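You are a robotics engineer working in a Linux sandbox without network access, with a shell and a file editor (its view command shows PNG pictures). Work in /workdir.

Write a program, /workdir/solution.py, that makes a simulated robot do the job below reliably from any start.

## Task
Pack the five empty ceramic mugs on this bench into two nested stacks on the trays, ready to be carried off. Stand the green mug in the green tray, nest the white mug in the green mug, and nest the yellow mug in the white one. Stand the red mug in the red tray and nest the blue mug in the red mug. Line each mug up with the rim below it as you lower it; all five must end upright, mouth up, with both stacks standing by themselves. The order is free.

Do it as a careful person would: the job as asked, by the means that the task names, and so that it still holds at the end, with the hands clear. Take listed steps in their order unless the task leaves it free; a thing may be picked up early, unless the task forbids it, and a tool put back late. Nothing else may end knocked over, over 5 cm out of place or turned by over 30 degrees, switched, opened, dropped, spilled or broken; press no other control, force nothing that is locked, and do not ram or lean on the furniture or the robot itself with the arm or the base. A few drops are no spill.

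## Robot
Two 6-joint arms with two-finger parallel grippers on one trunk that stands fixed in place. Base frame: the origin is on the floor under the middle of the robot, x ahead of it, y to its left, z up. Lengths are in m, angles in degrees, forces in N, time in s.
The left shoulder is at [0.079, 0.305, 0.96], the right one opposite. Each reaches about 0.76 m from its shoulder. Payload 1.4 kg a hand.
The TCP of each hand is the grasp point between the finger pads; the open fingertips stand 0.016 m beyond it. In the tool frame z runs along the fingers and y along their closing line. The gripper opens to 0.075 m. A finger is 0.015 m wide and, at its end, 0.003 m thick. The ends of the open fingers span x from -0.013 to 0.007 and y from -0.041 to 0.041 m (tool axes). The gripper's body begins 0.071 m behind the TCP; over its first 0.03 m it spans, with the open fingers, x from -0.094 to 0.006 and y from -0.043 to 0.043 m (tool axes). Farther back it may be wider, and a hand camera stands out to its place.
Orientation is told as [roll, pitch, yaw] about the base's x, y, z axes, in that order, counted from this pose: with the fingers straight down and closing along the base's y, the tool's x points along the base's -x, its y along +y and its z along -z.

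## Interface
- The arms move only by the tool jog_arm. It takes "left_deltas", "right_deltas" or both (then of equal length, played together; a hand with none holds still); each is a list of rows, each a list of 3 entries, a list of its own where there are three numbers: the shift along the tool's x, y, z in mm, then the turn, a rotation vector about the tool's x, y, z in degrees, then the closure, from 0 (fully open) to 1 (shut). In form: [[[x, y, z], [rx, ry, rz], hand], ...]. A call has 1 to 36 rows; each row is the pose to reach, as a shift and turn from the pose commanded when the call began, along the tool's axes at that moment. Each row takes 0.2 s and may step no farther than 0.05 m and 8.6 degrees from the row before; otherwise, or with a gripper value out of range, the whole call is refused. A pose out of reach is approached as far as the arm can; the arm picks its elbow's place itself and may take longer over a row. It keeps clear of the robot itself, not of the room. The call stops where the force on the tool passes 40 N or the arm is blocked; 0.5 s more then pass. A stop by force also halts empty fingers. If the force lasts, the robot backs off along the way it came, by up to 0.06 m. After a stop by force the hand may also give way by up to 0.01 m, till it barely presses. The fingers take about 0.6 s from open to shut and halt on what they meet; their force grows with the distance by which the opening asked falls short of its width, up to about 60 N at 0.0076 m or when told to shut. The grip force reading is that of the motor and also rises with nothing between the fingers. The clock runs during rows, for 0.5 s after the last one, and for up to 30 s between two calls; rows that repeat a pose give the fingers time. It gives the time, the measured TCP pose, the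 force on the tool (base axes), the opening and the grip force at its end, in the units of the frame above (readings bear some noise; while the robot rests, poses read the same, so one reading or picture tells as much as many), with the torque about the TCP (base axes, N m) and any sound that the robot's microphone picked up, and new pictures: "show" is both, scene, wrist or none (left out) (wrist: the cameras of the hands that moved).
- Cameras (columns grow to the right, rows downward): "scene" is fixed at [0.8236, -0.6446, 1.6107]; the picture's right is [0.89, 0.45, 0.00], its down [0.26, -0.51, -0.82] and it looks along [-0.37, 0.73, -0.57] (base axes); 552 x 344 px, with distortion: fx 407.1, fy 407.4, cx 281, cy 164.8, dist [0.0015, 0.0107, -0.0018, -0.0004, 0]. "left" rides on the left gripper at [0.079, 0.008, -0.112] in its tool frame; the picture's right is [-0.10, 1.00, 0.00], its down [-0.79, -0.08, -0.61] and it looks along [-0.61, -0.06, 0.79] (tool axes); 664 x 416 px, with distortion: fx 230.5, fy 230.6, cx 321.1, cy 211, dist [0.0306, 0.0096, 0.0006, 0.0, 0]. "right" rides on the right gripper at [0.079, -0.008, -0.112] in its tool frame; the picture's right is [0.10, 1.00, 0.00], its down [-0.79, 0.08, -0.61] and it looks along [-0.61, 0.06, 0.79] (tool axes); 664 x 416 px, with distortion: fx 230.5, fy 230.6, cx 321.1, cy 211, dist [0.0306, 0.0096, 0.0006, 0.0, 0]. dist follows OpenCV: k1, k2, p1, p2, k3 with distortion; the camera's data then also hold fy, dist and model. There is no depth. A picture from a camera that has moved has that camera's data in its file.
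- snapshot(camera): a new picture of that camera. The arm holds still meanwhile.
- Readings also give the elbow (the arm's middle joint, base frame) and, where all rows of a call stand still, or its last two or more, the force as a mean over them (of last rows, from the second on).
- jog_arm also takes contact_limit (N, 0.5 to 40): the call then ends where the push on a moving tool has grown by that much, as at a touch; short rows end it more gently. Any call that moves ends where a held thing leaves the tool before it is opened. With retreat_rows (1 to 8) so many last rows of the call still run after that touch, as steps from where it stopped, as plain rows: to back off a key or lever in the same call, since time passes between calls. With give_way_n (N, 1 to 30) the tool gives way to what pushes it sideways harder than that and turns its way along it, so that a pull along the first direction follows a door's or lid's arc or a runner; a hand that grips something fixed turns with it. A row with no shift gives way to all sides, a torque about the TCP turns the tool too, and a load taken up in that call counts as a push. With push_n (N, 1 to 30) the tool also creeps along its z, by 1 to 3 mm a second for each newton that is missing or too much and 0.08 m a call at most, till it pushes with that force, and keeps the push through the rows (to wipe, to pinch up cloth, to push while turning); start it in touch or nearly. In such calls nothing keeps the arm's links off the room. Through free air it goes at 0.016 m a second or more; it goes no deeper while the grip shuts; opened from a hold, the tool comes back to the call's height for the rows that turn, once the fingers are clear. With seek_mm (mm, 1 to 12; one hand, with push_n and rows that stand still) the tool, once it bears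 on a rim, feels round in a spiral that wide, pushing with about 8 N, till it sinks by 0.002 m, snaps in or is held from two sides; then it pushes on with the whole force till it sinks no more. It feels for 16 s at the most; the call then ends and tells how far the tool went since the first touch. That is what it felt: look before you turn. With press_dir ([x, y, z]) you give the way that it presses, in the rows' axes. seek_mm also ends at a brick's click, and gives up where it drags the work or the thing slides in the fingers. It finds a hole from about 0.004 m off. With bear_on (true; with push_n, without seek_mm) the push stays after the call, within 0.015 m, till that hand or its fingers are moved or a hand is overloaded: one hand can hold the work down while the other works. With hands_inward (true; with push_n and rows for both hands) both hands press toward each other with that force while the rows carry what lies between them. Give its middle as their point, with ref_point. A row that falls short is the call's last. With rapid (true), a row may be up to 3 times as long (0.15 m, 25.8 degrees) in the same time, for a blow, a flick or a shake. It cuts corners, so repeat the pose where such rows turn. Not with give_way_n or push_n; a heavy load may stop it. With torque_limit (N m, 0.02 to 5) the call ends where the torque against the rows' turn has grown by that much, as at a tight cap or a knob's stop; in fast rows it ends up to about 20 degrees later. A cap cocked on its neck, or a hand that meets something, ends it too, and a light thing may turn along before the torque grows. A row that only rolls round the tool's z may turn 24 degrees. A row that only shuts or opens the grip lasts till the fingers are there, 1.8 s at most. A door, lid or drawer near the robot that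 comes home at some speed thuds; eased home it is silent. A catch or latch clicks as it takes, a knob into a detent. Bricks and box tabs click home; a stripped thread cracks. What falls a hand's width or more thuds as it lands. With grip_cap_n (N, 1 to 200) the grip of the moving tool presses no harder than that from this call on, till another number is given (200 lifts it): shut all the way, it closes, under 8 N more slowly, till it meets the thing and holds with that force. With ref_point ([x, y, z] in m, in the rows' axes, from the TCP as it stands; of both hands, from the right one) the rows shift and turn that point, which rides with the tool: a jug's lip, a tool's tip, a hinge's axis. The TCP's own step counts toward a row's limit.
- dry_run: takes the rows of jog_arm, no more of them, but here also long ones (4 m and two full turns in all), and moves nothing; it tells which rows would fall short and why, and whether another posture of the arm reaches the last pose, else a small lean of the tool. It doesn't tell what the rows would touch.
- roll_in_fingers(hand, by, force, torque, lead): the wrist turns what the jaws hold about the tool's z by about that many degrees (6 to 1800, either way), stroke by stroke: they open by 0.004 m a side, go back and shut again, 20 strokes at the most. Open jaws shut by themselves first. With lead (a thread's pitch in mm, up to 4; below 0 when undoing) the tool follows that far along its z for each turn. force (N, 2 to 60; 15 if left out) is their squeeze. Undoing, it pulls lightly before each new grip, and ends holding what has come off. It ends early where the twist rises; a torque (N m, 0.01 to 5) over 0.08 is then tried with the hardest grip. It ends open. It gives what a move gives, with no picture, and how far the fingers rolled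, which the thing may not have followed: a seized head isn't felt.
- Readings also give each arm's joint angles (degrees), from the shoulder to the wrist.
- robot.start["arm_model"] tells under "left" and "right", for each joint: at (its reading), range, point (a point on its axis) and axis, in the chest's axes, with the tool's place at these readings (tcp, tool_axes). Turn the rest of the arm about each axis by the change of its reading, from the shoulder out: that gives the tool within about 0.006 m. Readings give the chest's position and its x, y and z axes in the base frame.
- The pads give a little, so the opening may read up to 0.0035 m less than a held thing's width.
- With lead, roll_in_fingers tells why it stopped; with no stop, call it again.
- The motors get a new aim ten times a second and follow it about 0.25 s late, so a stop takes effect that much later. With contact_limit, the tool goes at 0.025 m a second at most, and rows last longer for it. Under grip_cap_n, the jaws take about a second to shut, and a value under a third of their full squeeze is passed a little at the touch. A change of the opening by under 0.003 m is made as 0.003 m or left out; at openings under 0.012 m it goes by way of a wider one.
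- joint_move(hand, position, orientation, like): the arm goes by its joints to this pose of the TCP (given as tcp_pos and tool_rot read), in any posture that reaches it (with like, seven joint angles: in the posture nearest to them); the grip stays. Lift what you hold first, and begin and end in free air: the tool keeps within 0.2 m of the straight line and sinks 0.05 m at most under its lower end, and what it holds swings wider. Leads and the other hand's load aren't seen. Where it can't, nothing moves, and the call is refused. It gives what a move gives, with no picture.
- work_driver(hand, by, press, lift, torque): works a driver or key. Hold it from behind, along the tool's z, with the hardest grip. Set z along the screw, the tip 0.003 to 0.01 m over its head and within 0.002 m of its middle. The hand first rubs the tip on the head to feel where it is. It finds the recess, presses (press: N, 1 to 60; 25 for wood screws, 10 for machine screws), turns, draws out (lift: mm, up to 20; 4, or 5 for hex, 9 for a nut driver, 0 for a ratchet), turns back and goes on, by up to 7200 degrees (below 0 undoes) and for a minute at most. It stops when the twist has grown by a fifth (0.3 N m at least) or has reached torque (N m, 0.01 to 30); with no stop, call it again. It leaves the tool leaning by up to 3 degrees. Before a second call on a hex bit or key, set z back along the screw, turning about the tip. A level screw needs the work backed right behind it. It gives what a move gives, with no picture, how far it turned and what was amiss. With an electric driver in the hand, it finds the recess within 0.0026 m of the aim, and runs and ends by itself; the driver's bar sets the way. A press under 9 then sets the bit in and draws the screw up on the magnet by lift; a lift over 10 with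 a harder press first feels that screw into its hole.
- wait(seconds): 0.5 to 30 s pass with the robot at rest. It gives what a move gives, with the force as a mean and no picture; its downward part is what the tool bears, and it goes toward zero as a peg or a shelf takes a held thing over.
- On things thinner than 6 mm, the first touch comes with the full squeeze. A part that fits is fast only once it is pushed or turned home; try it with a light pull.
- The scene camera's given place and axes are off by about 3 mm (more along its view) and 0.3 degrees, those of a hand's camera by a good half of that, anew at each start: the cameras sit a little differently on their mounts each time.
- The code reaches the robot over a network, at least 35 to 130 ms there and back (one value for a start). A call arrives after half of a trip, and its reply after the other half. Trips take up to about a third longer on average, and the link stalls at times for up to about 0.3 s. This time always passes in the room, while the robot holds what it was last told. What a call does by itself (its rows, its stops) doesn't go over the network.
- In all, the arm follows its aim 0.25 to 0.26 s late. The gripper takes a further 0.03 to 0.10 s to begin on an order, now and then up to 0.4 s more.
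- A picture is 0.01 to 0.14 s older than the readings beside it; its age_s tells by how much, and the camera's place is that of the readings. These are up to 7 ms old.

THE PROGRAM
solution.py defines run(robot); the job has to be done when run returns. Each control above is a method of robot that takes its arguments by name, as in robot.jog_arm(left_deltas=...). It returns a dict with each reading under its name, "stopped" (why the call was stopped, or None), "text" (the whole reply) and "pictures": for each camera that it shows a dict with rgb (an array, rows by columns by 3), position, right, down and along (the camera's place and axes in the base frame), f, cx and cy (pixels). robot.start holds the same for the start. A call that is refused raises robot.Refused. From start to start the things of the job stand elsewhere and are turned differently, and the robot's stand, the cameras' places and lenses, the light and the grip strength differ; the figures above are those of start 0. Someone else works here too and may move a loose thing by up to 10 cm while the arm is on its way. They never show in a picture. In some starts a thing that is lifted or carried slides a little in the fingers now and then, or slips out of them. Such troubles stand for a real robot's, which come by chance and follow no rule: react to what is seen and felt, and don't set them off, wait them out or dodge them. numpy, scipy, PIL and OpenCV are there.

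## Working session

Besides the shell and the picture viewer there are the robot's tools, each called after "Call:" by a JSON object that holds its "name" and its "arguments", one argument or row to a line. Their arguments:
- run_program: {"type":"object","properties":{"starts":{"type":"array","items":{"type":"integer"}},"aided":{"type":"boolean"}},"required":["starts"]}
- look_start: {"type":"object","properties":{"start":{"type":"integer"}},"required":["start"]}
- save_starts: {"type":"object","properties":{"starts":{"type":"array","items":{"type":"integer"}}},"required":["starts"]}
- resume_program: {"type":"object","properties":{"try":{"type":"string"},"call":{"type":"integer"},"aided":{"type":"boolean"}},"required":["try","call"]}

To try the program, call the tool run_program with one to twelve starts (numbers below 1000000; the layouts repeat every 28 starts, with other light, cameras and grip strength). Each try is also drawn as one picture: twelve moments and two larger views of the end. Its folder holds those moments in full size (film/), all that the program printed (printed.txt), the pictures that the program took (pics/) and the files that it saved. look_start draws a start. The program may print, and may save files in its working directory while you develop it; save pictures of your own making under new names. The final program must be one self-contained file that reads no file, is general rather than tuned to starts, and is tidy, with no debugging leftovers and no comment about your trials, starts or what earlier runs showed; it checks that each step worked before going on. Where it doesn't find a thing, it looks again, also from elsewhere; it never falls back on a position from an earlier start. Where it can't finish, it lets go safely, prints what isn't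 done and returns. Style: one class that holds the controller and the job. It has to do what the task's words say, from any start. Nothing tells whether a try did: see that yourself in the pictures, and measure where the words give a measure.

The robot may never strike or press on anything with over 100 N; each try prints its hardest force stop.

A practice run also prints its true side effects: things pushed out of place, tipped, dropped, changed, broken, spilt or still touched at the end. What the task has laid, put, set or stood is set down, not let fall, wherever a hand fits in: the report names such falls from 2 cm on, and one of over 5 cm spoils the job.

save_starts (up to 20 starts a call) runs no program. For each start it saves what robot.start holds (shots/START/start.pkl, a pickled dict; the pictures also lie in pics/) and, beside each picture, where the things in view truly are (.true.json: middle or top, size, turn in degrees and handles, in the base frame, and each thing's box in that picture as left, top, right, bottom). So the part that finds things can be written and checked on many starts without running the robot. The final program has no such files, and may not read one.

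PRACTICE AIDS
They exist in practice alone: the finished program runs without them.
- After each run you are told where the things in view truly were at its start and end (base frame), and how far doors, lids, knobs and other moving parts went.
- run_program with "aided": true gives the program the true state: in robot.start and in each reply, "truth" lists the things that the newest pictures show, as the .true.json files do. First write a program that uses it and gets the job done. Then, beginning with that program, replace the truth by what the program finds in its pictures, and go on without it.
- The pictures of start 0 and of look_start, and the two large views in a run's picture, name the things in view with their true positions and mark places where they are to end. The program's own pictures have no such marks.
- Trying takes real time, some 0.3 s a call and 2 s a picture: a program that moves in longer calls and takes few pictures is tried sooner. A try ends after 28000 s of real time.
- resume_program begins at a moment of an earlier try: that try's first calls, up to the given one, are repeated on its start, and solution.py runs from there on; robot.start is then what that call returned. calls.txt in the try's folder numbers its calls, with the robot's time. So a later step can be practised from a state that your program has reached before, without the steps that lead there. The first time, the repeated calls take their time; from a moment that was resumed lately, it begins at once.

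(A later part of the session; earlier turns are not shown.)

View /workdir/dev/z.png

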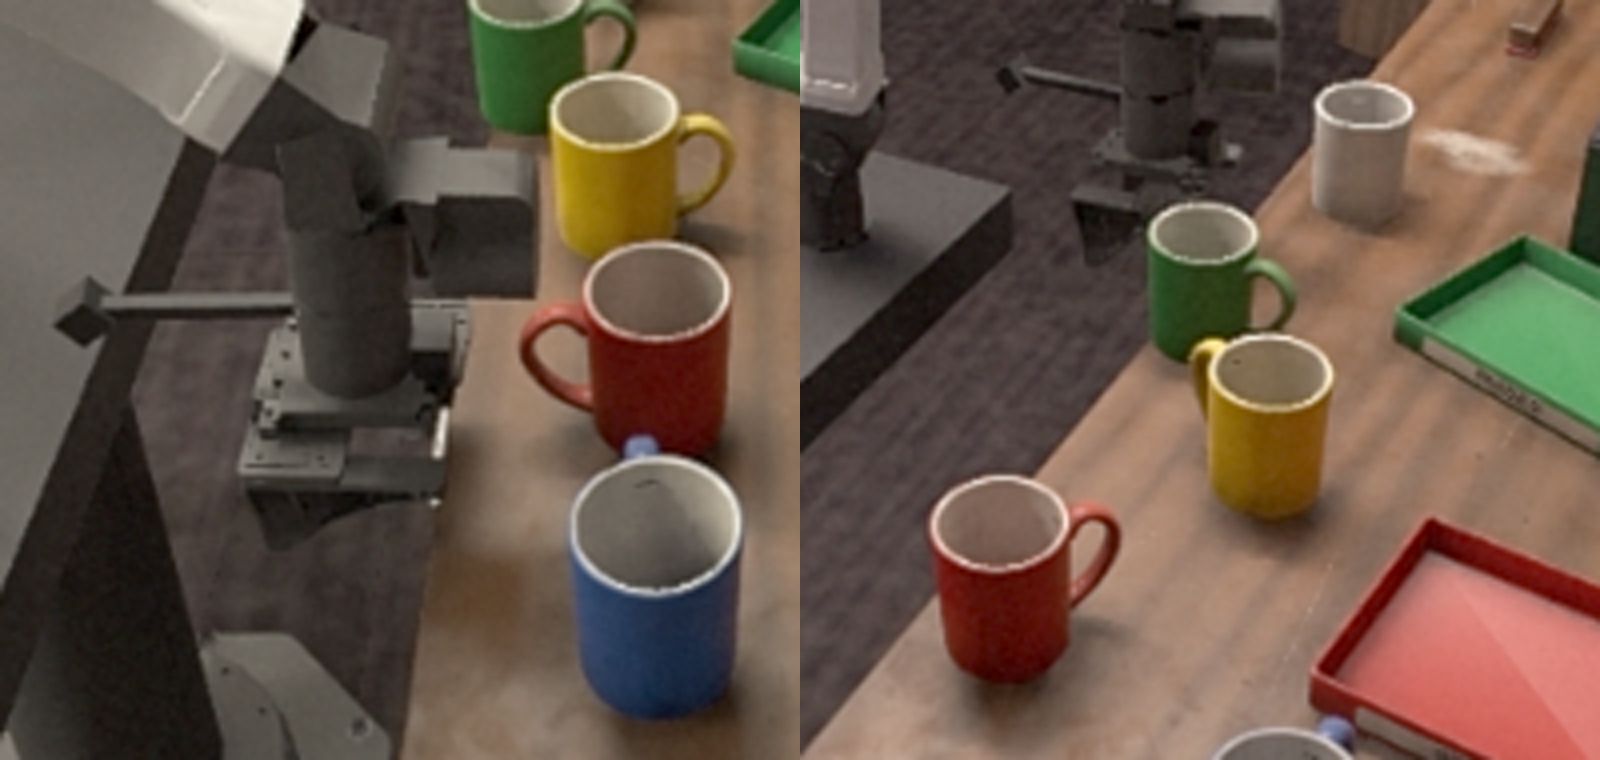

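```bash
cd /workdir; cat > dev/base.py <<'E'
import numpy as np, cv2, pickle, time
from scipy.spatial.transform import Rotation as Rot
R0=np.diag([-1.,1,-1])
def rpy2R(r): return Rot.from_euler('xyz',r,degrees=True).as_matrix()@R0
def R2rpy(R): return Rot.from_matrix(R@R0).as_euler('xyz',degrees=True)
def toolR(az,th):
    return Rot.from_euler('yz',[-th,az],degrees=True).as_matrix()@R0
class Dev:
    def __init__(s,robot):
        s.r=robot; s.last=robot.start; s.log=[]
        s.cmd={h:s.meas(h) for h in('left','right')}
        s.grip={h:0. for h in s.cmd}
    def meas(s,h): return np.array(s.last[h+'_tcp_pos']),rpy2R(s.last[h+'_tool_rot'])
    def rec(s,tag,rep,h=None):
        for k,v in rep.items():
            if k not in('pictures',): s.last={**s.last,k:v}
        s.log.append((tag,rep,{k:(a.copy(),b.copy()) for k,(a,b) in s.cmd.items()}))
        if h:
            p,R=s.meas(h); cp,cR=s.cmd[h]
            print(tag,h,'t',s.last['clock'],'p',p,'rpy',s.last[h+'_tool_rot'],'err mm',np.round((p-cp)*1e3,1),'deg',np.round(Rot.from_matrix(R@cR.T).as_rotvec(degrees=True),1),'F',s.last[h+'_force'],'w',s.last[h+'_gripper_width'],s.last[h+'_grip_force'],'q',s.last[h+'_joint angles'],rep.get('stopped'))
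    def go(s,h,p,R=None,g=None,step=0.03,astep=7,tag='go',hold=0,**kw):
        p0,Ra=s.cmd[h]; p=np.array(p,float); R=Ra if R is None else R
        g=s.grip[h] if g is None else g
        rv=Rot.from_matrix(Ra.T@R).as_rotvec()
        n=max(1,int(np.ceil(max(np.linalg.norm(p-p0)/step,np.degrees(np.linalg.norm(rv))/astep))))
        P=[(p0+(p-p0)*k/n,Ra@Rot.from_rotvec(rv*k/n).as_matrix()) for k in range(1,n+1)]
        P+=[P[-1]]*hold
        for i in range(0,len(P),36):
            c,cR=s.cmd[h]
            rows=[[list(map(float,cR.T@(a-c)*1e3)),list(map(float,Rot.from_matrix(cR.T@b).as_rotvec(degrees=True))),g] for a,b in P[i:i+36]]
            rep=s.r.jog_arm(**{h+'_deltas':rows},**kw)
            s.cmd[h]=P[i:i+36][-1]; s.grip[h]=g
            s.rec(tag,rep,h)
            if rep['stopped']:
                print(rep['text'][:400]); s.cmd[h]=s.meas(h); break
        return rep
    def fix(s,h,p,R,n=2,tag='fix'):
        for i in range(n):
            m,mR=s.meas(h); c,cR=s.cmd[h]
            s.go(h,c+np.array(p)-m,R@mR.T@cR,tag=tag)
    def snap(s,c,tag='snap'):
        rep=s.r.snapshot(camera=c); s.rec(tag,rep); return rep['pictures'][c]
    def save(s,name='log.pkl'): pickle.dump(s.log,open(name,'wb'))
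E
cat > dev/e1.py <<'E'
def run(robot):
    d=Dev(robot)
    try:
        print(robot.start['truth'])
        for h,y in(('left',.36),('right',-.33)):
            p,R=d.cmd[h]
            d.go(h,p+[-0.02,0,.17])
        rep=robot.dry_run(left_deltas=[[[0,0,-400],[0,0,0],0]]); print(rep)
        d.snap('scene')
        print(d.log[-1][1]['text'])
        d.go('left',[.33,.27,1.08],toolR(0,20)); d.snap('left')
        d.go('left',[.33,.27,1.02],toolR(0,45)); d.snap('left')
        d.go('left',[.33,.27,.92],toolR(0,55)); d.snap('left')
        d.go('left',[.355,.27,.915],toolR(0,60)); d.snap('left');d.snap('scene')
        d.go('left',[.33,.27,1.08],toolR(0,45))
        d.go('left',[.40,.27,1.06],toolR(0,0)); d.snap('left')
        d.go('right',[.34,-.15,1.06],toolR(40,50)); d.snap('right')
        d.go('right',[.34,-.15,.93],toolR(40,50)); d.snap('right')
        d.go('right',[.375,-.10,.92],toolR(40,55),g=.6); d.snap('right');d.snap('scene')
        print(d.log[-1][1]['text'])
    finally:
        d.save()
E
cat dev/base.py dev/e1.py > solution.py
```

```text
(no output)
```

Call:
{"name": "run_program", "arguments": {
  "starts": [0],
  "aided": true
}}

```text
start 0: the program ran to its end; ended at 18 s after 23 calls; force stops 0; side effects: none; picture: runs/003_start0/film.png
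truly, at the start (base frame, m): mug middle [0.44, 0.273, 0.927], turned -4.0 degrees; passed tray top [0.682, 0.371, 0.883], turned -22.0 degrees; mug middle [0.452, 0.528, 0.927], turned 114.0 degrees; mug middle [0.514, 0.151, 0.927], turned 154.0 degrees; mug middle [0.458, -0.044, 0.927], turned 53.0 degrees; repair tray top [0.745, 0.04, 0.883], turned -7.0 degrees; mug middle [0.665, -0.141, 0.927], turned 86.0 degrees; record bench beige drawer middle [0.555, 0.605, 0.757], slid to 0.0 (shut 0.0, open 0.34); passed tray middle [0.682, 0.371, 0.895], turned -22.0 degrees; record bench black drawer middle [0.555, 0.025, 0.757], slid to 0.0 (shut 0.0, open 0.34)
truly, at the end (base frame, m): mug middle [0.49, 0.245, 0.927], turned -3.0 degrees; passed tray top [0.682, 0.371, 0.883], turned -22.0 degrees; mug middle [0.452, 0.528, 0.927], turned 114.0 degrees; mug middle [0.514, 0.151, 0.927], turned 154.0 degrees; mug middle [0.458, -0.044, 0.927], turned 53.0 degrees; repair tray top [0.745, 0.04, 0.883], turned -7.0 degrees; mug middle [0.665, -0.141, 0.927], turned 86.0 degrees; record bench black drawer middle [0.555, 0.025, 0.757], slid to 0.0 (shut 0.0, open 0.34); passed tray middle [0.682, 0.371, 0.895], turned -22.0 degrees; repair tray middle [0.745, 0.04, 0.895], turned -7.0 degrees; record cleaner vacuum switch middle [0.672, 0.585, 1.022], turned to -0.0 degrees (shut 0.0, open 50.0)
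truly, parts that move: record bench beige drawer slides from 0 (shut) to 340 (open) mm: 0 at the start, 0 to 0 on the way, 0 at the end; record bench black drawer slides from 0 (shut) to 340 (open) mm: 0 at the start, 0 to 0 on the way, 0 at the end; record cleaner pump button slides from 0 (shut) to 3 (open) mm: -0 at the start, -0 to -0 on the way, -0 at the end; record cleaner vacuum switch turns from 0 (shut) to 50 (open) degrees: -0 at the start, -0 to -0 on the way, -0 at the end
', 'centre': [0.514, 0.151, 0.927], 'size': [0.116, 0.078, 0.095], 'yaw': 154.0, 'tilt': 0, 'foot_top_z': [0.88, 0.975], 'handles': [[0.466, 0.174, 0.935]]}, {'name': 'mug', 'centre': [0.458, -0.044, 0.927], 'size': [0.116, 0.078, 0.095], 'yaw': 53.0, 'tilt': 0, 'foot_top_z': [0.88, 0.975], 'handles': [[0.49, -0.001, 0.935]]}, {'name': 'repair tray', 'top': [0.745, 0.04, 0.883], 'size': [0.208, 0.148], 'yaw': -7.0}, {'name': 'mug', 'centre': [0.665, -0.141, 0.927], 'size': [0.116, 0.078, 0.095], 'yaw': 86.0, 'tilt': 0, 'foot_top_z': [0.88, 0.975], 'handles': [[0.668, -0.088, 0.935]]}, {'name': 'passed tray', 'centre': [0.682, 0.371, 0.895], 'size': [0.22, 0.16, 0.03], 'yaw': -22.0, 'tilt': 0, 'foot_top_z': [0.88, 0.91]}], 'pictures': {}}
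taken
go left t 5.5 p [0.331  0.2689 1.0568] rpy [-0.4, -18.9, -0.1] err mm [  1.   -1.1 -23.2] deg [-0.4  1.1 -0.2] F [-0.2, 1.3, -1.6] w 0.075 0.1 q [6.6, -5.2, 0.0, 91.6, 74.8, 91.7, 6.1] None
go left t 6.9 p [0.3336 0.2698 1.0024] rpy [-0.1, -44.8, 0.2] err mm [  3.6  -0.2 -17.6] deg [-0.1  0.2  0.1] F [3.0, -1.3, 3.4] w 0.075 0.0 q [9.1, -30.4, 0.0, 130.4, 35.6, 96.5, 6.7] None
go left t 8.3 p [0.3355 0.2702 0.9053] rpy [-0.5, -55.6, 0.5] err mm [  5.5   0.2 -14.7] deg [-0.3 -0.6  0.1] F [0.1, -0.3, 3.6] w 0.075 0.0 q [10.2, -33.4, 0.0, 161.1, -2.8, 98.4, 6.1] None
go left t 9.1 p [0.358  0.2697 0.8999] rpy [-0.3, -60.4, 0.2] err mm [  3.   -0.3 -15.1] deg [-0.1 -0.4 -0.1] F [-1.4, -2.0, 4.4] w 0.075 0.1 q [9.7, -26.2, 0.0, 163.6, -17.5, 98.3, 4.9] None
go left t 10.9 p [0.332  0.2701 1.0592] rpy [0.4, -45.3, -0.4] err mm [  2.    0.1 -20.8] deg [ 0.3 -0.3 -0.1] F [-0.2, 1.2, -3.4] w 0.075 0.1 q [9.4, -29.0, 0.0, 116.9, 47.1, 96.7, 6.4] None
go left t 12.9 p [0.3903 0.2689 1.0447] rpy [0.3, -6.9, -0.1] err mm [ -9.7  -1.1 -15.3] deg [ 0.3 -6.9 -0.1] F [-3.8, 0.3, -4.6] w 0.075 0.1 q [5.2, 19.3, 0.0, 66.2, 87.8, 90.9, 5.1] None
go right t 15.5 p [ 0.3444 -0.1504  1.0397] rpy [0.1, -49.8, 39.2] err mm [  4.4  -0.4 -20.3] deg [-0.1  0.2 -0.7] F [4.7, -0.8, 3.6] w 0.075 0.0 q [22.7, -22.4, 0.0, 120.3, 33.5, 77.4, -10.8] None
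go right t 17.1 p [ 0.3451 -0.1478  0.9135] rpy [-0.4, -50.5, 39.9] err mm [  5.1   2.2 -16.5] deg [ 0.1 -0.5 -0.4] F [0.0, -0.5, 2.7] w 0.075 0.1 q [23.1, -17.0, 0.0, 146.9, 0.7, 77.5, -10.9] None
go right t 18.3 p [ 0.3767 -0.1011  0.8983] rpy [-0.2, -55.0, 40.3] err mm [  1.7  -1.1 -21.7] deg [-0.1 -0.1  0.1] F [-4.1, -3.9, 0.2] w 0.0304 0.1 q [28.8, -4.0, 0.0, 144.3, -14.8, 80.8, -6.7] None
taken
```

```bash
cd /workdir; ls runs/003_start0 runs/003_start0/*/; cat runs/003_start0/calls.txt | cut -c1-200 | head -30; cut -c1-600 runs/003_start0/printed.txt | sed -n 2,6p
cat > dev/sheet.py <<'E'
import sys,numpy as np,cv2,glob
from PIL import Image
def sheet(files,out,cols=2,g=0.75,flip=True,scale=1.0):
    ims=[]
    for f in files:
        a=np.array(Image.open(f).convert('RGB'))
        if flip and 'scene' not in f and 'film' not in f: a=a[::-1,::-1]
        a=(255*(a/255.)**g).astype(np.uint8)
        b=np.zeros((416,664,3),np.uint8); a=a[:416,:664]; b[:a.shape[0],:a.shape[1]]=a
        cv2.putText(b,f.split('/')[-1],(5,15),0,0.5,(255,255,0),1)
        if scale!=1: b=cv2.resize(b,None,fx=scale,fy=scale,interpolation=cv2.INTER_AREA)
        ims.append(b)
    while len(ims)%cols: ims.append(ims[0]*0)
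    Image.fromarray(np.vstack([np.hstack(ims[i:i+cols]) for i in range(0,len(ims),cols)])).save(out)
if __name__=='__main__':
    sheet(sys.argv[3:],'dev/s.png',int(sys.argv[1]),scale=float(sys.argv[2]))
E
python3 dev/sheet.py 3 0.9 $(ls runs/003_start0/pics/*.png | grep -v 000_)
```

```text
runs/003_start0:
calls.txt
film
film.png
log.pkl
pics
printed.txt
solution.py

runs/003_start0/film/:
00_0s.png
01_4s.png
02_4s.png
03_9s.png
04_9s.png
05_9s.png
06_9s.png
07_15s.png
08_15s.png
09_18s.png
10_18s.png
11_18s.png

runs/003_start0/pics/:
000_left.json
000_left.png
000_right.json
000_right.png
000_scene.json
000_scene.png
004_scene.json
004_scene.png
006_left.json
006_left.png
008_left.json
008_left.png
010_left.json
010_left.png
013_left.json
013_left.png
014_scene.json
014_scene.png
017_left.json
017_left.png
020_right.json
020_right.png
022_right.json
022_right.png
024_right.json
024_right.png
025_scene.json
025_scene.png
1 1.8 s jog_arm
2 3.5 s jog_arm
3 3.6 s dry_run
4 3.9 s snapshot
5 5.5 s jog_arm
6 5.5 s snapshot
7 6.9 s jog_arm
8 6.9 s snapshot
9 8.3 s jog_arm
10 8.3 s snapshot
11 9.1 s jog_arm
12 9.1 s snapshot
13 9.2 s snapshot
14 10.9 s jog_arm
15 12.9 s jog_arm
16 12.9 s snapshot
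17 15.5 s jog_arm
18 15.5 s snapshot
19 17.1 s jog_arm
20 17.1 s snapshot
21 18.3 s jog_arm
22 18.4 s snapshot
23 18.4 s snapshot
go left t 1.8 p [0.2742 0.3771 1.0315] rpy [0.1, 0.6, -0.5] err mm [  1.9  -0.3 -23.7] deg [-0.2  0.7  0.1] F [-1.5, -0.7, -1.8] w 0.075 0.1 q [-16.4, 0.8, 0.0, 92.1, 87.6, 90.2, -16.9] None
go right t 3.5 p [ 0.2885 -0.3003  1.0314] rpy [0.3, 0.7, 0.1] err mm [  2.5   0.2 -23. ] deg [-0.   0.7  0.1] F [-1.8, -0.3, -2.1] w 0.075 0.1 q [-0.2, 1.7, 0.0, 91.3, 87.7, 89.7, -0.3] None
{'stopped': None, 'text': 'left hand would fall short: row 1 (row 1: joint 4 at its end (1 is at the shoulder); short by 0.401 m and 0.0 degrees; no clear posture reaches the last pose from here)', 'left hand would fall short': 'row 1 (row 1: joint 4 at its end (1 is at the shoulder); short by 0.401 m and 0.0 degrees; no clear posture reaches the last pose from here)', 'truth': [{'name': 'mug', 'centre': [0.44, 0.273, 0.927], 'size': [0.116, 0.078, 0.095], 'yaw': -4.0, 'tilt': 0, 'foot_top_z': [0.88, 0.975], 'handles': [[0.493, 0.269, 0.935]]}, {'name': 'passed tray', 'top': [0.682, 0.371, 0.8
taken
go left t 5.5 p [0.331  0.2689 1.0568] rpy [-0.4, -18.9, -0.1] err mm [  1.   -1.1 -23.2] deg [-0.4  1.1 -0.2] F [-0.2, 1.3, -1.6] w 0.075 0.1 q [6.6, -5.2, 0.0, 91.6, 74.8, 91.7, 6.1] None
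```

View /workdir/dev/s.png

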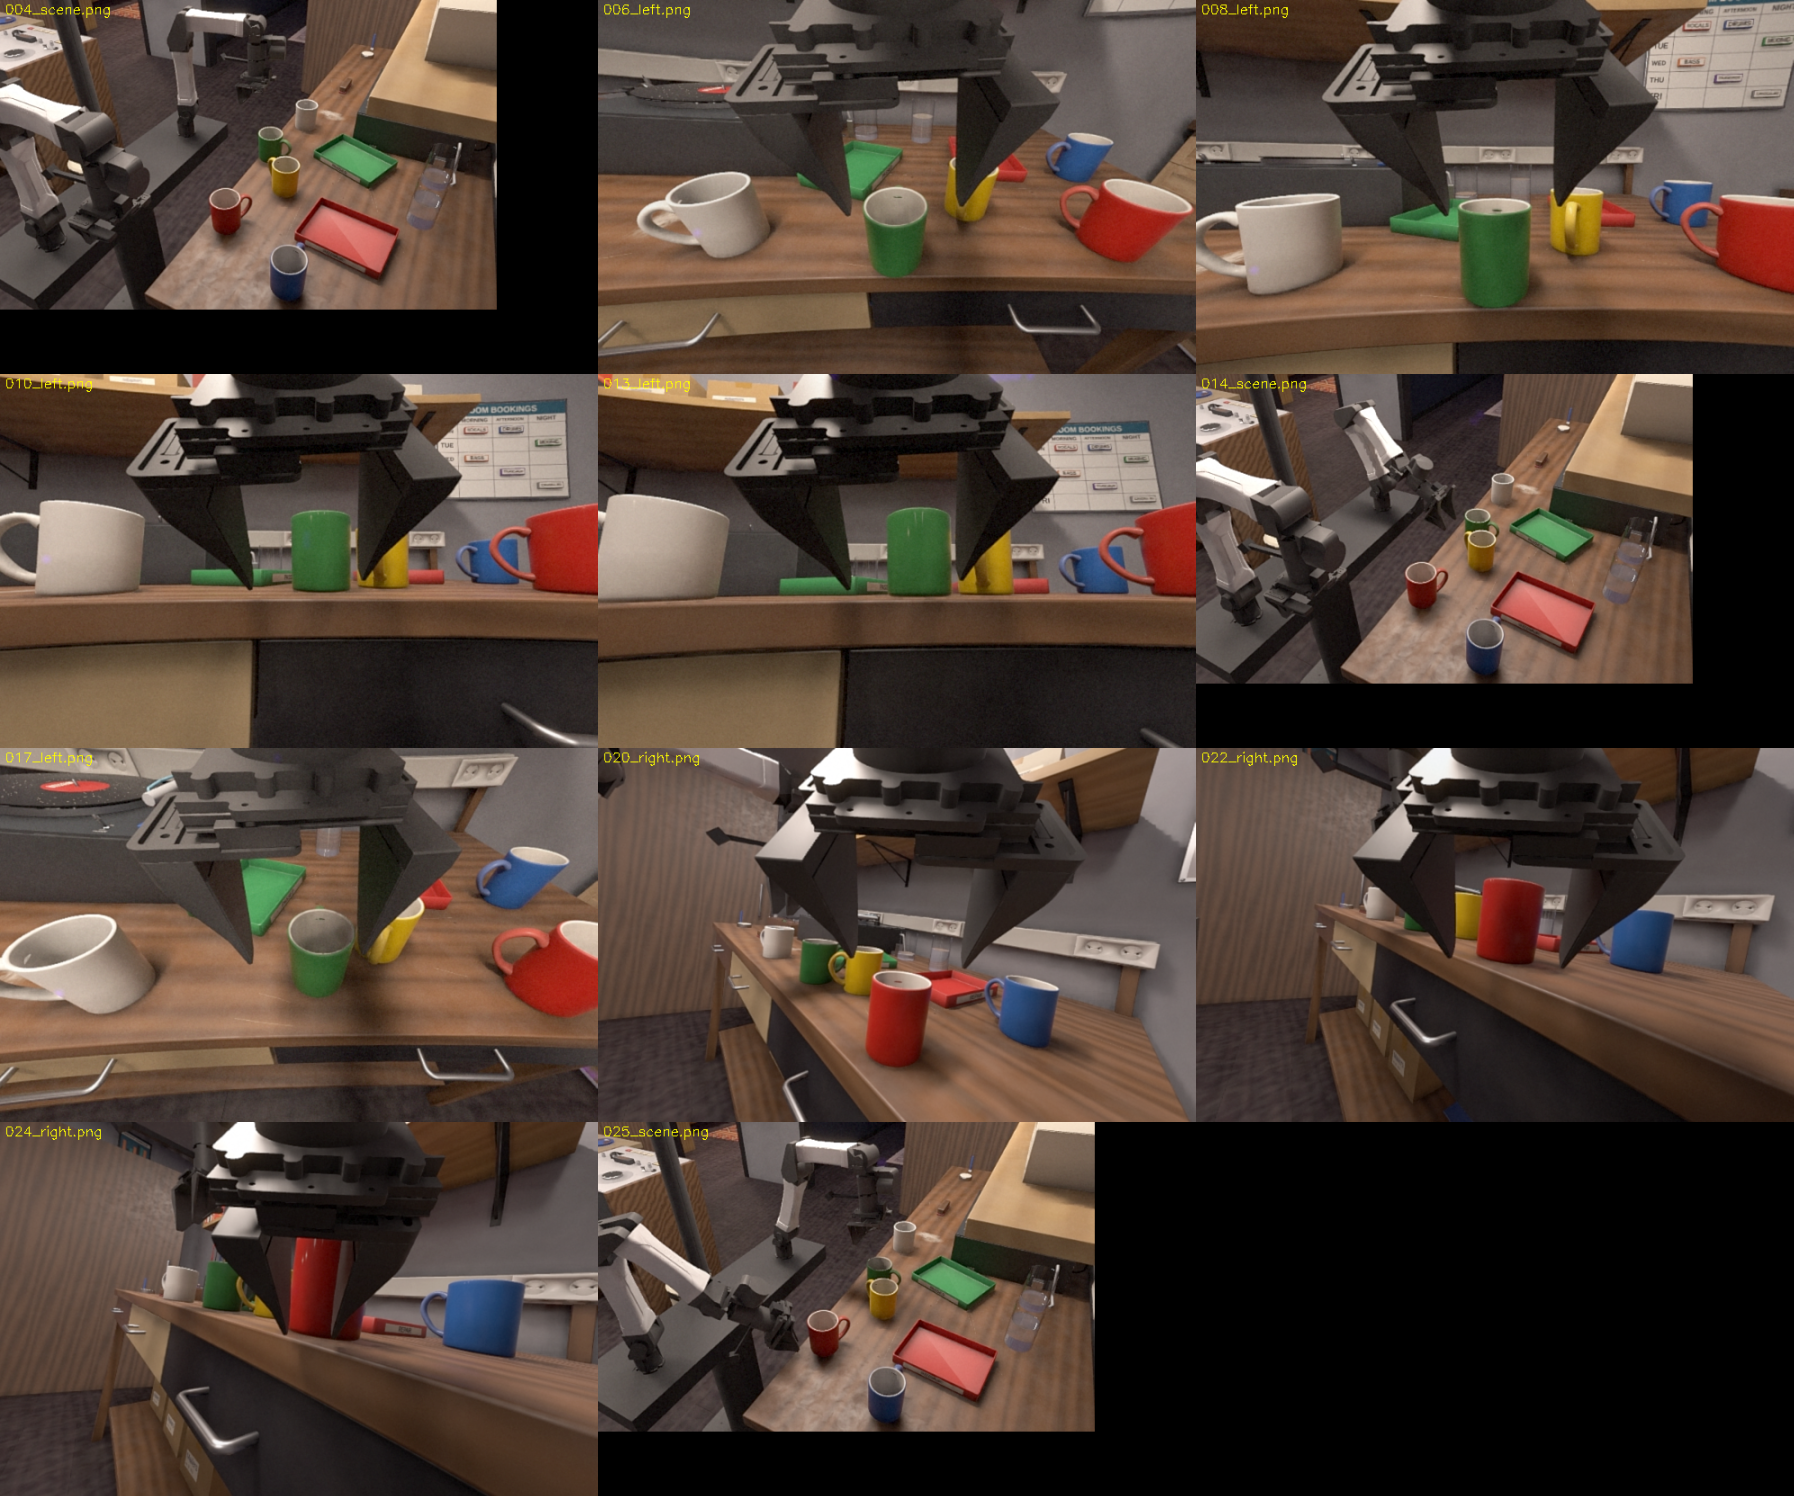

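```bash
cd /workdir; cat > dev/z.py <<'E'
import pickle,json,numpy as np,cv2
from PIL import Image
def ld(n): return np.array(Image.open(f'runs/003_start0/pics/{n}.png').convert('RGB'))[::-1,::-1]
def crop(n,x0,y0,w,h,k,g=0.7):
    a=ld(n)[y0:y0+h,x0:x0+w]
    a=(255*(a/255.)**g).astype(np.uint8)
    return cv2.resize(a,None,fx=k,fy=k,interpolation=cv2.INTER_CUBIC)
a=crop('010_left',0,130,170,130,5); b=crop('013_left',300,130,170,130,5)
c=crop('013_left',494,130,170,130,5); d=crop('024_right',450,150,170,130,5)
Image.fromarray(np.vstack([np.hstack([a,b]),np.hstack([c,d])])).save('dev/z.png')
E
python3 dev/z.py
```

```text
(no output)
```

View /workdir/dev/z.png

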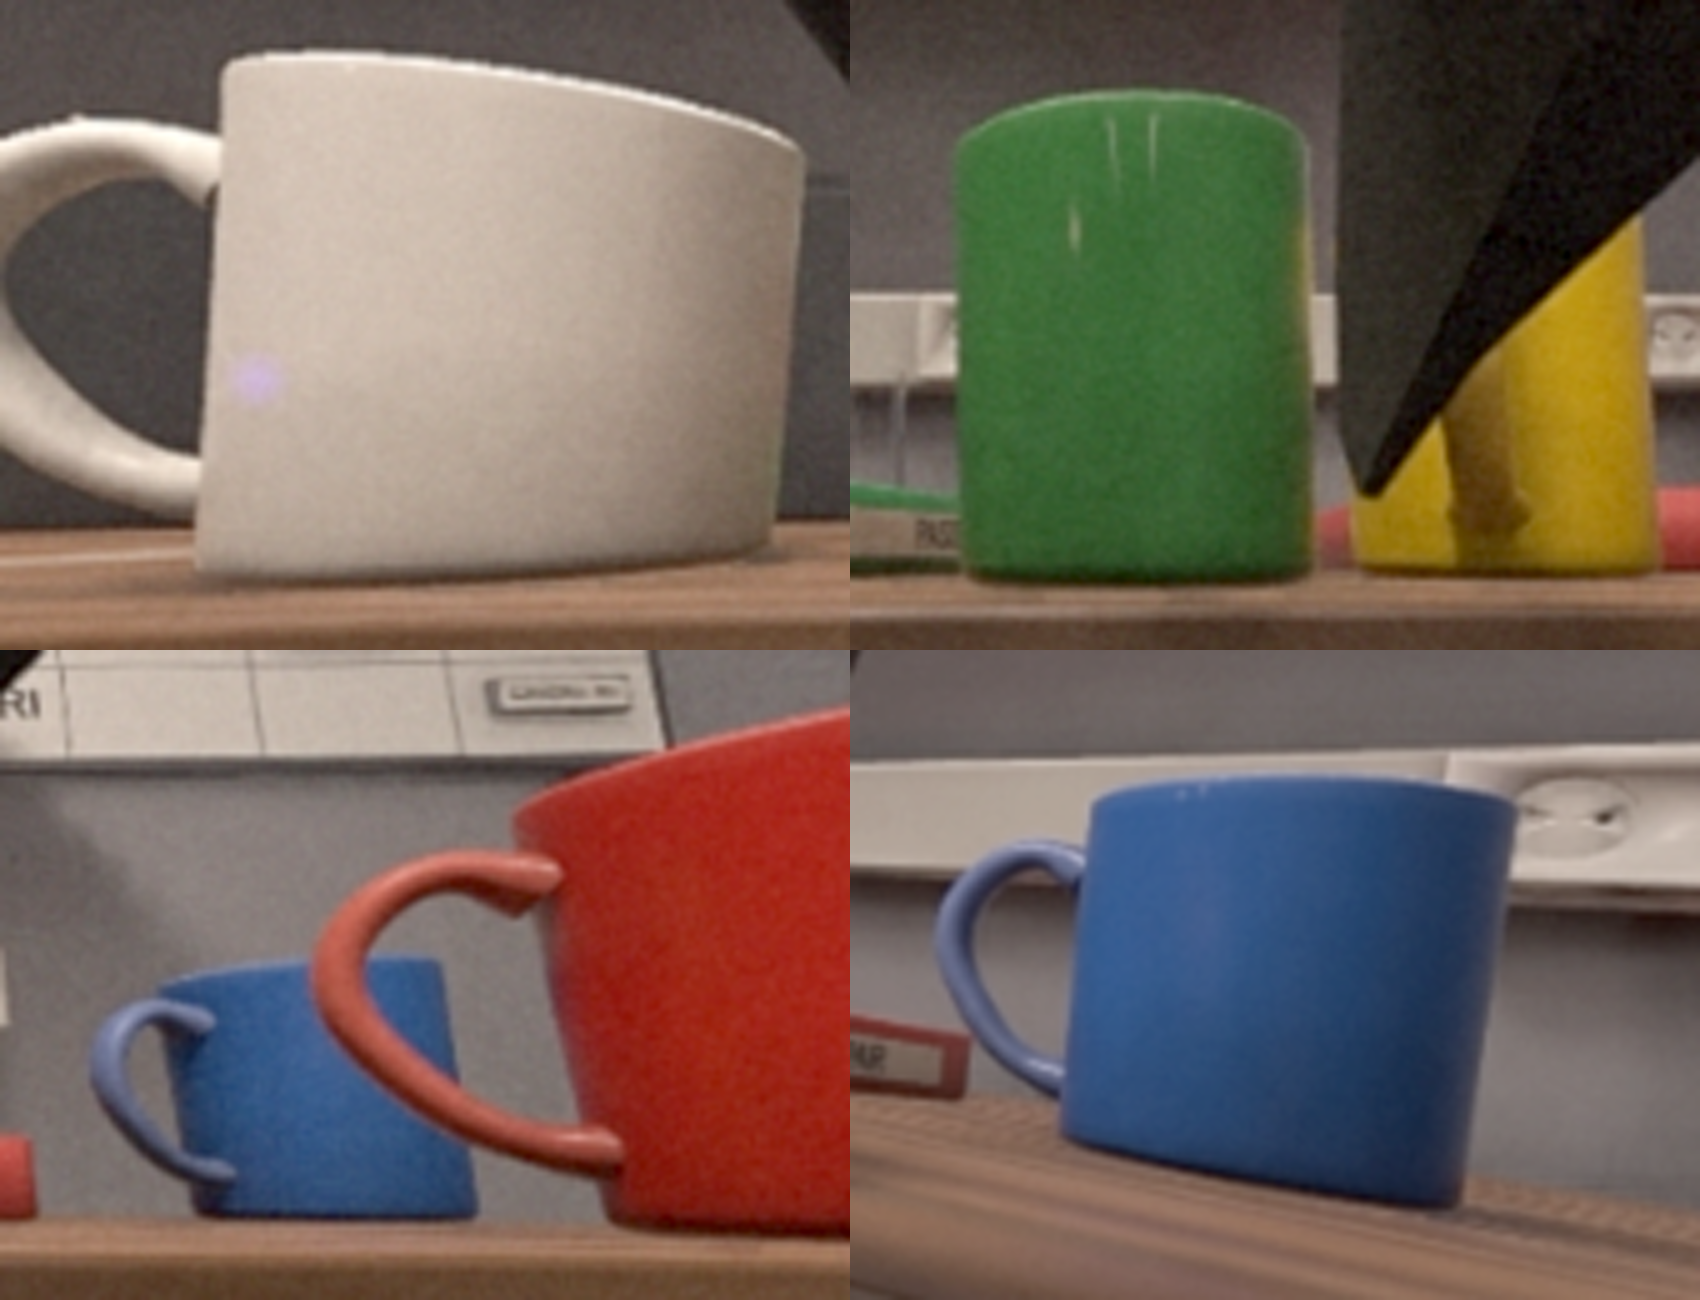

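```bash
cd /workdir; cat >> dev/base.py <<'E'
def mugs(d):
    out=[]
    for t in d.last['truth']:
        if t['name']=='mug':
            a=np.radians(t['yaw']); c=np.array(t['centre'])-.019*np.array([np.cos(a),np.sin(a),0])
            out.append((c,t['yaw'],t['tilt'],t['foot_top_z']))
    return out
def near(d,p): return min(mugs(d),key=lambda m:np.linalg.norm(m[0][:len(p)]-p))
def U(az): return np.array([np.cos(np.radians(az)),np.sin(np.radians(az)),0])
E
cat > dev/e2.py <<'E'
def run(robot):
    d=Dev(robot); h='left'
    try:
        p,R=d.cmd[h]
        d.go(h,p+[-0.02,0,.12])
        d.snap('scene')
        d.go(h,[.28,.25,.99],toolR(0,65)); d.snap('scene')
        m=near(d,[.42,.25]); print(m)
        az=m[1]+180; R=toolR(az,65)
        g=m[0]-.066*U(az); g[2]=.938
        d.go(h,g-.05*U(az)+[0,0,.02],R); d.fix(h,g-.05*U(az),R); d.snap('left'); d.snap('scene')
        m=near(d,[.42,.25]); print(m)
        az=m[1]+180; R=toolR(az,65)
        g=m[0]-.066*U(az); g[2]=.938
        d.fix(h,g,R,3); d.snap('left')
        d.go(h,d.cmd[h][0],g=1,hold=4,tag='close'); d.snap('left'); d.snap('scene'); print(near(d,m[0]))
        for k in range(4):
            d.go(h,d.cmd[h][0]+[0,0,.015],tag='lift'); print(near(d,m[0]))
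        d.snap('left')
        d.go(h,d.cmd[h][0]+[0,0,.09],tag='lift'); print(near(d,m[0]+[0,0,.1])); d.snap('left'); d.snap('scene')
        d.rec('wait',robot.wait(seconds=10),h); print(near(d,m[0]+[0,0,.1]))
        b=near(d,[.47,-.05,.927]); print('base',b)
        az=-38; R=toolR(az,65); g=b[0]-.066*U(az); g[2]=.938+.095+.02
        d.go(h,g+[0,0,.04],R); d.fix(h,g,R); d.snap('scene')
        for k in range(5):
            t=near(d,b[0]+[0,0,.12]); e=b[0]+[0,0,.105]-t[0]; print(t,e*1e3)
            d.go(h,d.cmd[h][0]+e,tag='servo')
        d.snap('left'); d.snap('scene')
        for k in range(14):
            t=near(d,b[0]+[0,0,.1]); e=b[0]-t[0]; print(t,e*1e3); e[2]=-.003
            d.go(h,d.cmd[h][0]+e*[.5,.5,1],tag='down')
        d.snap('left'); d.snap('scene')
        d.go(h,d.cmd[h][0],g=.5,hold=3,tag='open'); print(near(d,b[0]+[0,0,.1]),near(d,b[0]))
        d.go(h,d.cmd[h][0]-.06*U(az),tag='back'); print(near(d,b[0]+[0,0,.1]),near(d,b[0]))
        d.snap('left'); d.snap('scene')
    finally:
        d.save()
E
cat dev/base.py dev/e2.py > solution.py
```

```text
(no output)
```

Call:
{"name": "run_program", "arguments": {
  "starts": [6],
  "aided": true
}}

```text
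start 6: the program ran to its end; ended at 51 s after 56 calls; force stops 0; side effects: none; picture: runs/004_start6/film.png
truly, at the start (base frame, m): mug middle [0.397, 0.252, 0.927], turned 180.0 degrees; passed tray top [0.6, 0.131, 0.883], turned 0.0 degrees; mug middle [0.524, 0.294, 0.927], turned -69.0 degrees; mug middle [0.452, -0.049, 0.927], turned 176.0 degrees; mug middle [0.404, -0.231, 0.927], turned -143.0 degrees; repair tray top [0.639, -0.167, 0.883], turned -93.0 degrees; mug middle [0.558, -0.339, 0.927], turned 0.0 degrees; record bench beige drawer middle [0.505, 0.555, 0.757], slid to 0.0 (shut 0.0, open 0.34); passed tray middle [0.6, 0.131, 0.895], turned 0.0 degrees; repair tray middle [0.639, -0.167, 0.895], turned -93.0 degrees; record bench black drawer middle [0.505, -0.025, 0.757], slid to 0.0 (shut 0.0, open 0.34)
truly, at the end (base frame, m): mug middle [0.397, 0.252, 0.927], turned 180.0 degrees; passed tray top [0.6, 0.131, 0.883], turned 0.0 degrees; mug middle [0.524, 0.294, 0.927], turned -69.0 degrees; mug middle [0.452, -0.049, 0.927], turned 176.0 degrees; mug middle [0.404, -0.231, 0.927], turned -143.0 degrees; repair tray top [0.639, -0.167, 0.883], turned -93.0 degrees; mug middle [0.558, -0.339, 0.927], turned 0.0 degrees; passed tray middle [0.6, 0.131, 0.895], turned 0.0 degrees; repair tray middle [0.639, -0.167, 0.895], turned -93.0 degrees; record bench black drawer middle [0.505, -0.025, 0.757], slid to 0.0 (shut 0.0, open 0.34)
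truly, parts that move: record bench beige drawer slides from 0 (shut) to 340 (open) mm: 0 at the start, 0 to 0 on the way, 0 at the end; record bench black drawer slides from 0 (shut) to 340 (open) mm: 0 at the start, 0 to 0 on the way, 0 at the end; record cleaner vacuum switch turns from 0 (shut) to 50 (open) degrees: -0 at the start, -0 to -0 on the way, -0 at the end; record cleaner pump button slides from 0 (shut) to 3 (open) mm: -0 at the start, -0 to -0 on the way, -0 at the end; velvet lips slides from 0 (shut) to 5 (open) mm: -0 at the start, -0 to -0 on the way, -0 at the end; suction wand turns from 0 (shut) to 85 (open) degrees: 0 at the start, 0 to 0 on the way, 0 at the end
deg [ 2.9 34.1 23.3] F [5.1, -2.5, 4.3] w 0.0 36.7 q [35.9, 24.0, 0.0, 47.1, 46.8, 87.7, -2.4] None
(array([ 0.47095372, -0.05032537,  0.927     ]), 176.0, 0, [0.88, 0.975]) [0. 0. 0.]
down left t 44.1 p [ 0.4864 -0.0156  1.1844] rpy [2.2, -62.2, -41.0] err mm [ 187.6  194.7 -287.2] deg [ 2.8 34.  23.4] F [5.3, -3.2, 4.9] w 0.0 36.5 q [36.0, 23.3, 0.0, 48.7, 45.9, 87.8, -2.4] None
(array([ 0.47095372, -0.05032537,  0.927     ]), 176.0, 0, [0.88, 0.975]) [0. 0. 0.]
down left t 44.9 p [ 0.4856 -0.0155  1.1826] rpy [2.3, -62.2, -41.1] err mm [ 186.8  194.8 -286. ] deg [ 2.9 34.  23.4] F [7.0, -3.0, 5.1] w 0.0 36.5 q [36.1, 22.6, 0.0, 50.2, 45.0, 87.8, -2.3] None
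(array([ 0.47095372, -0.05032537,  0.927     ]), 176.0, 0, [0.88, 0.975]) [0. 0. 0.]
down left t 45.7 p [ 0.4839 -0.0165  1.1806] rpy [2.3, -62.3, -41.2] err mm [ 185.1  193.8 -285. ] deg [ 2.8 33.9 23.2] F [7.9, -5.4, 8.1] w 0.0 35.9 q [36.3, 21.8, 0.0, 51.9, 44.0, 88.0, -2.2] None
(array([ 0.47095372, -0.05032537,  0.927     ]), 176.0, 0, [0.88, 0.975]) [0. 0. 0.]
down left t 46.5 p [ 0.4818 -0.0164  1.1775] rpy [2.3, -62.2, -41.1] err mm [ 183.   193.9 -285.1] deg [ 2.9 34.  23.4] F [4.1, -2.1, 3.6] w 0.0 36.6 q [36.5, 21.0, 0.0, 53.8, 43.0, 88.2, -2.2] None
(array([ 0.47095372, -0.05032537,  0.927     ]), 176.0, 0, [0.88, 0.975]) [0. 0. 0.]
down left t 47.2 p [ 0.4796 -0.0172  1.1752] rpy [2.3, -62.2, -41.2] err mm [ 180.8  193.1 -284.4] deg [ 2.9 34.  23.3] F [5.4, -3.0, 4.5] w 0.0 36.0 q [36.7, 20.2, 0.0, 55.6, 42.0, 88.3, -2.1] None
(array([ 0.47095372, -0.05032537,  0.927     ]), 176.0, 0, [0.88, 0.975]) [0. 0. 0.]
down left t 48.0 p [ 0.478  -0.0171  1.1726] rpy [2.3, -62.2, -41.2] err mm [ 179.2  193.2 -284. ] deg [ 2.9 34.  23.3] F [6.0, -3.3, 4.6] w 0.0 36.6 q [36.9, 19.4, 0.0, 57.4, 41.0, 88.5, -2.0] None
open left t 49.8 p [ 0.478  -0.0172  1.1725] rpy [1.9, -62.2, -40.9] err mm [ 179.2  193.1 -284.1] deg [ 2.8 34.1 23.2] F [3.7, -1.8, 2.6] w 0.038 0.0 q [36.8, 19.4, 0.0, 57.4, 41.0, 88.4, -1.9] None
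(array([ 0.47095372, -0.05032537,  0.927     ]), 176.0, 0, [0.88, 0.975]) (array([ 0.47095372, -0.05032537,  0.927     ]), 176.0, 0, [0.88, 0.975])
back left t 50.8 p [ 0.4287 -0.0039  1.2098] rpy [1.6, -63.6, -40.8] err mm [ 177.1  169.4 -246.8] deg [ 1.7 33.4 22.7] F [5.1, -3.6, 6.6] w 0.038 0.0 q [39.8, 11.0, 0.0, 60.0, 45.4, 90.7, -0.5] None
(array([ 0.47095372, -0.05032537,  0.927     ]), 176.0, 0, [0.88, 0.975]) (array([ 0.47095372, -0.05032537,  0.927     ]), 176.0, 0, [0.88, 0.975])
```

```bash
cd /workdir; cut -c1-220 runs/004_start6/printed.txt | head -24;  python3 dev/sheet.py 3 0.7 $(ls runs/004_start6/pics/*.png | grep -v 000_ | head -6)
```

```text
go left t 1.6 p [0.2725 0.3744 1.0003] rpy [-0.4, 0.0, -0.6] err mm [-2.3 -1.7 -4.1] deg [-0.2  0.6 -0. ] F [-0.3, -0.4, -2.8] w 0.075 0.1 q [-16.3, -0.9, 0.0, 100.9, 80.1, 89.6, -16.9] None
go left t 4.2 p [0.2783 0.2732 0.9939] rpy [-0.1, -53.6, -0.2] err mm [-1.7 23.2  3.9] deg [-0.  11.4 -0.3] F [2.3, 2.0, -0.7] w 0.075 0.0 q [13.3, -53.3, 0.0, 144.5, 35.8, 100.4, 7.8] None
(array([0.416, 0.252, 0.927]), 180.0, 0, [0.88, 0.975])
go left t 5.1 p [0.2788 0.2735 0.9932] rpy [-0.1, -53.7, -0.2] err mm [-21.2  21.5  35.2] deg [-0.  11.3 -0.3] F [0.8, 1.1, 2.1] w 0.075 0.0 q [13.2, -53.3, 0.0, 144.8, 35.6, 100.3, 7.8] None
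fix left t 5.9 p [0.2788 0.2735 0.9931] rpy [-0.1, -53.7, -0.2] err mm [-42.4  43.   90.3] deg [-0.1 22.6 -0.6] F [-0.2, -0.3, 0.8] w 0.075 0.1 q [13.2, -53.3, 0.0, 144.8, 35.6, 100.3, 7.8] None
fix left t 6.7 p [0.2788 0.2735 0.9931] rpy [-0.1, -53.7, -0.2] err mm [-63.6  64.5 145.4] deg [-0.1 33.9 -0.9] F [-0.2, 0.1, 1.3] w 0.075 0.0 q [13.2, -53.3, 0.0, 144.8, 35.6, 100.3, 7.8] None
(array([0.416, 0.252, 0.927]), 180.0, 0, [0.88, 0.975])
fix left t 7.7 p [0.2788 0.2735 0.993 ] rpy [-0.1, -53.7, -0.2] err mm [-134.8   86.   200.4] deg [-0.1 45.2 -1.1] F [-0.3, 0.1, 0.2] w 0.075 0.0 q [13.2, -53.3, 0.0, 144.8, 35.6, 100.3, 7.8] None
fix left t 8.5 p [0.2788 0.2735 0.993 ] rpy [-0.1, -53.7, -0.2] err mm [-206.   107.5  255.4] deg [-0.2 56.5 -1.4] F [-0.1, 0.1, 1.9] w 0.075 0.1 q [13.2, -53.3, 0.0, 144.8, 35.6, 100.3, 7.8] None
fix left t 9.2 p [0.2788 0.2735 0.9929] rpy [-0.1, -53.7, -0.2] err mm [-277.2  129.   310.3] deg [-0.2 67.8 -1.7] F [0.5, 0.3, 2.3] w 0.075 0.0 q [13.2, -53.3, 0.0, 144.8, 35.6, 100.3, 7.8] None
close left t 11.3 p [0.2787 0.273  0.9929] rpy [-0.1, -53.7, -0.2] err mm [-277.3  128.5  310.3] deg [-0.2 67.8 -1.7] F [0.1, 1.0, 0.6] w 0.0 36.2 q [13.4, -53.3, 0.0, 144.8, 35.6, 100.5, 7.9] None
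(array([0.416, 0.252, 0.927]), 180.0, 0, [0.88, 0.975])
lift left t 12.3 p [0.2903 0.2724 0.9937] rpy [0.1, -52.9, -0.4] err mm [-265.7  127.9  296.1] deg [-0.1 68.6 -1.7] F [-1.9, -1.6, -2.2] w 0.0 36.5 q [12.4, -49.3, 0.0, 143.4, 33.5, 99.7, 7.3] None
(array([0.416, 0.252, 0.927]), 180.0, 0, [0.88, 0.975])
lift left t 13.1 p [0.304  0.272  0.9985] rpy [0.1, -52.9, -0.2] err mm [-252.   127.5  285.9] deg [-0.2 68.6 -1.5] F [-2.4, -1.0, -2.9] w 0.0 36.3 q [11.4, -45.3, 0.0, 141.5, 31.5, 99.0, 6.8] None
(array([0.416, 0.252, 0.927]), 180.0, 0, [0.88, 0.975])
lift left t 13.9 p [0.3173 0.2717 1.0041] rpy [0.1, -53.0, -0.2] err mm [-238.7  127.2  276.5] deg [-0.2 68.5 -1.5] F [-3.2, -0.4, -5.1] w 0.0 36.3 q [10.6, -41.7, 0.0, 139.3, 29.9, 98.4, 6.3] None
(array([0.416, 0.252, 0.927]), 180.0, 0, [0.88, 0.975])
lift left t 14.7 p [0.3302 0.2723 1.0097] rpy [0.1, -53.0, -0.2] err mm [-225.8  127.8  267.1] deg [-0.2 68.5 -1.5] F [-3.5, 1.5, -3.4] w 0.0 36.4 q [9.5, -38.3, 0.0, 136.9, 28.9, 97.5, 5.6] None
(array([0.416, 0.252, 0.927]), 180.0, 0, [0.88, 0.975])
lift left t 16.0 p [0.4171 0.2693 1.0489] rpy [-0.2, -53.9, 0.0] err mm [-138.9  124.8  216.3] deg [-0.3 67.6 -1.6] F [-5.3, -0.8, -3.1] w 0.0 36.5 q [6.9, -17.8, 0.0, 118.2, 26.0, 95.4, 4.1] None
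(array([0.416, 0.252, 0.927]), 180.0, 0, [0.88, 0.975])
wait left t 26.7 p [0.4179 0.2697 1.049 ] rpy [-0.2, -53.8, 0.1] err mm [-138.1  125.2  216.4] deg [-0.4 67.7 -1.6] F [-1.0, 0.0, -0.5] w 0.0 36.1 q [6.8, -17.6, 0.0, 118.0, 26.0, 95.4, 4.1] None
(array([0.416, 0.252, 0.927]), 180.0, 0, [0.88, 0.975])
```

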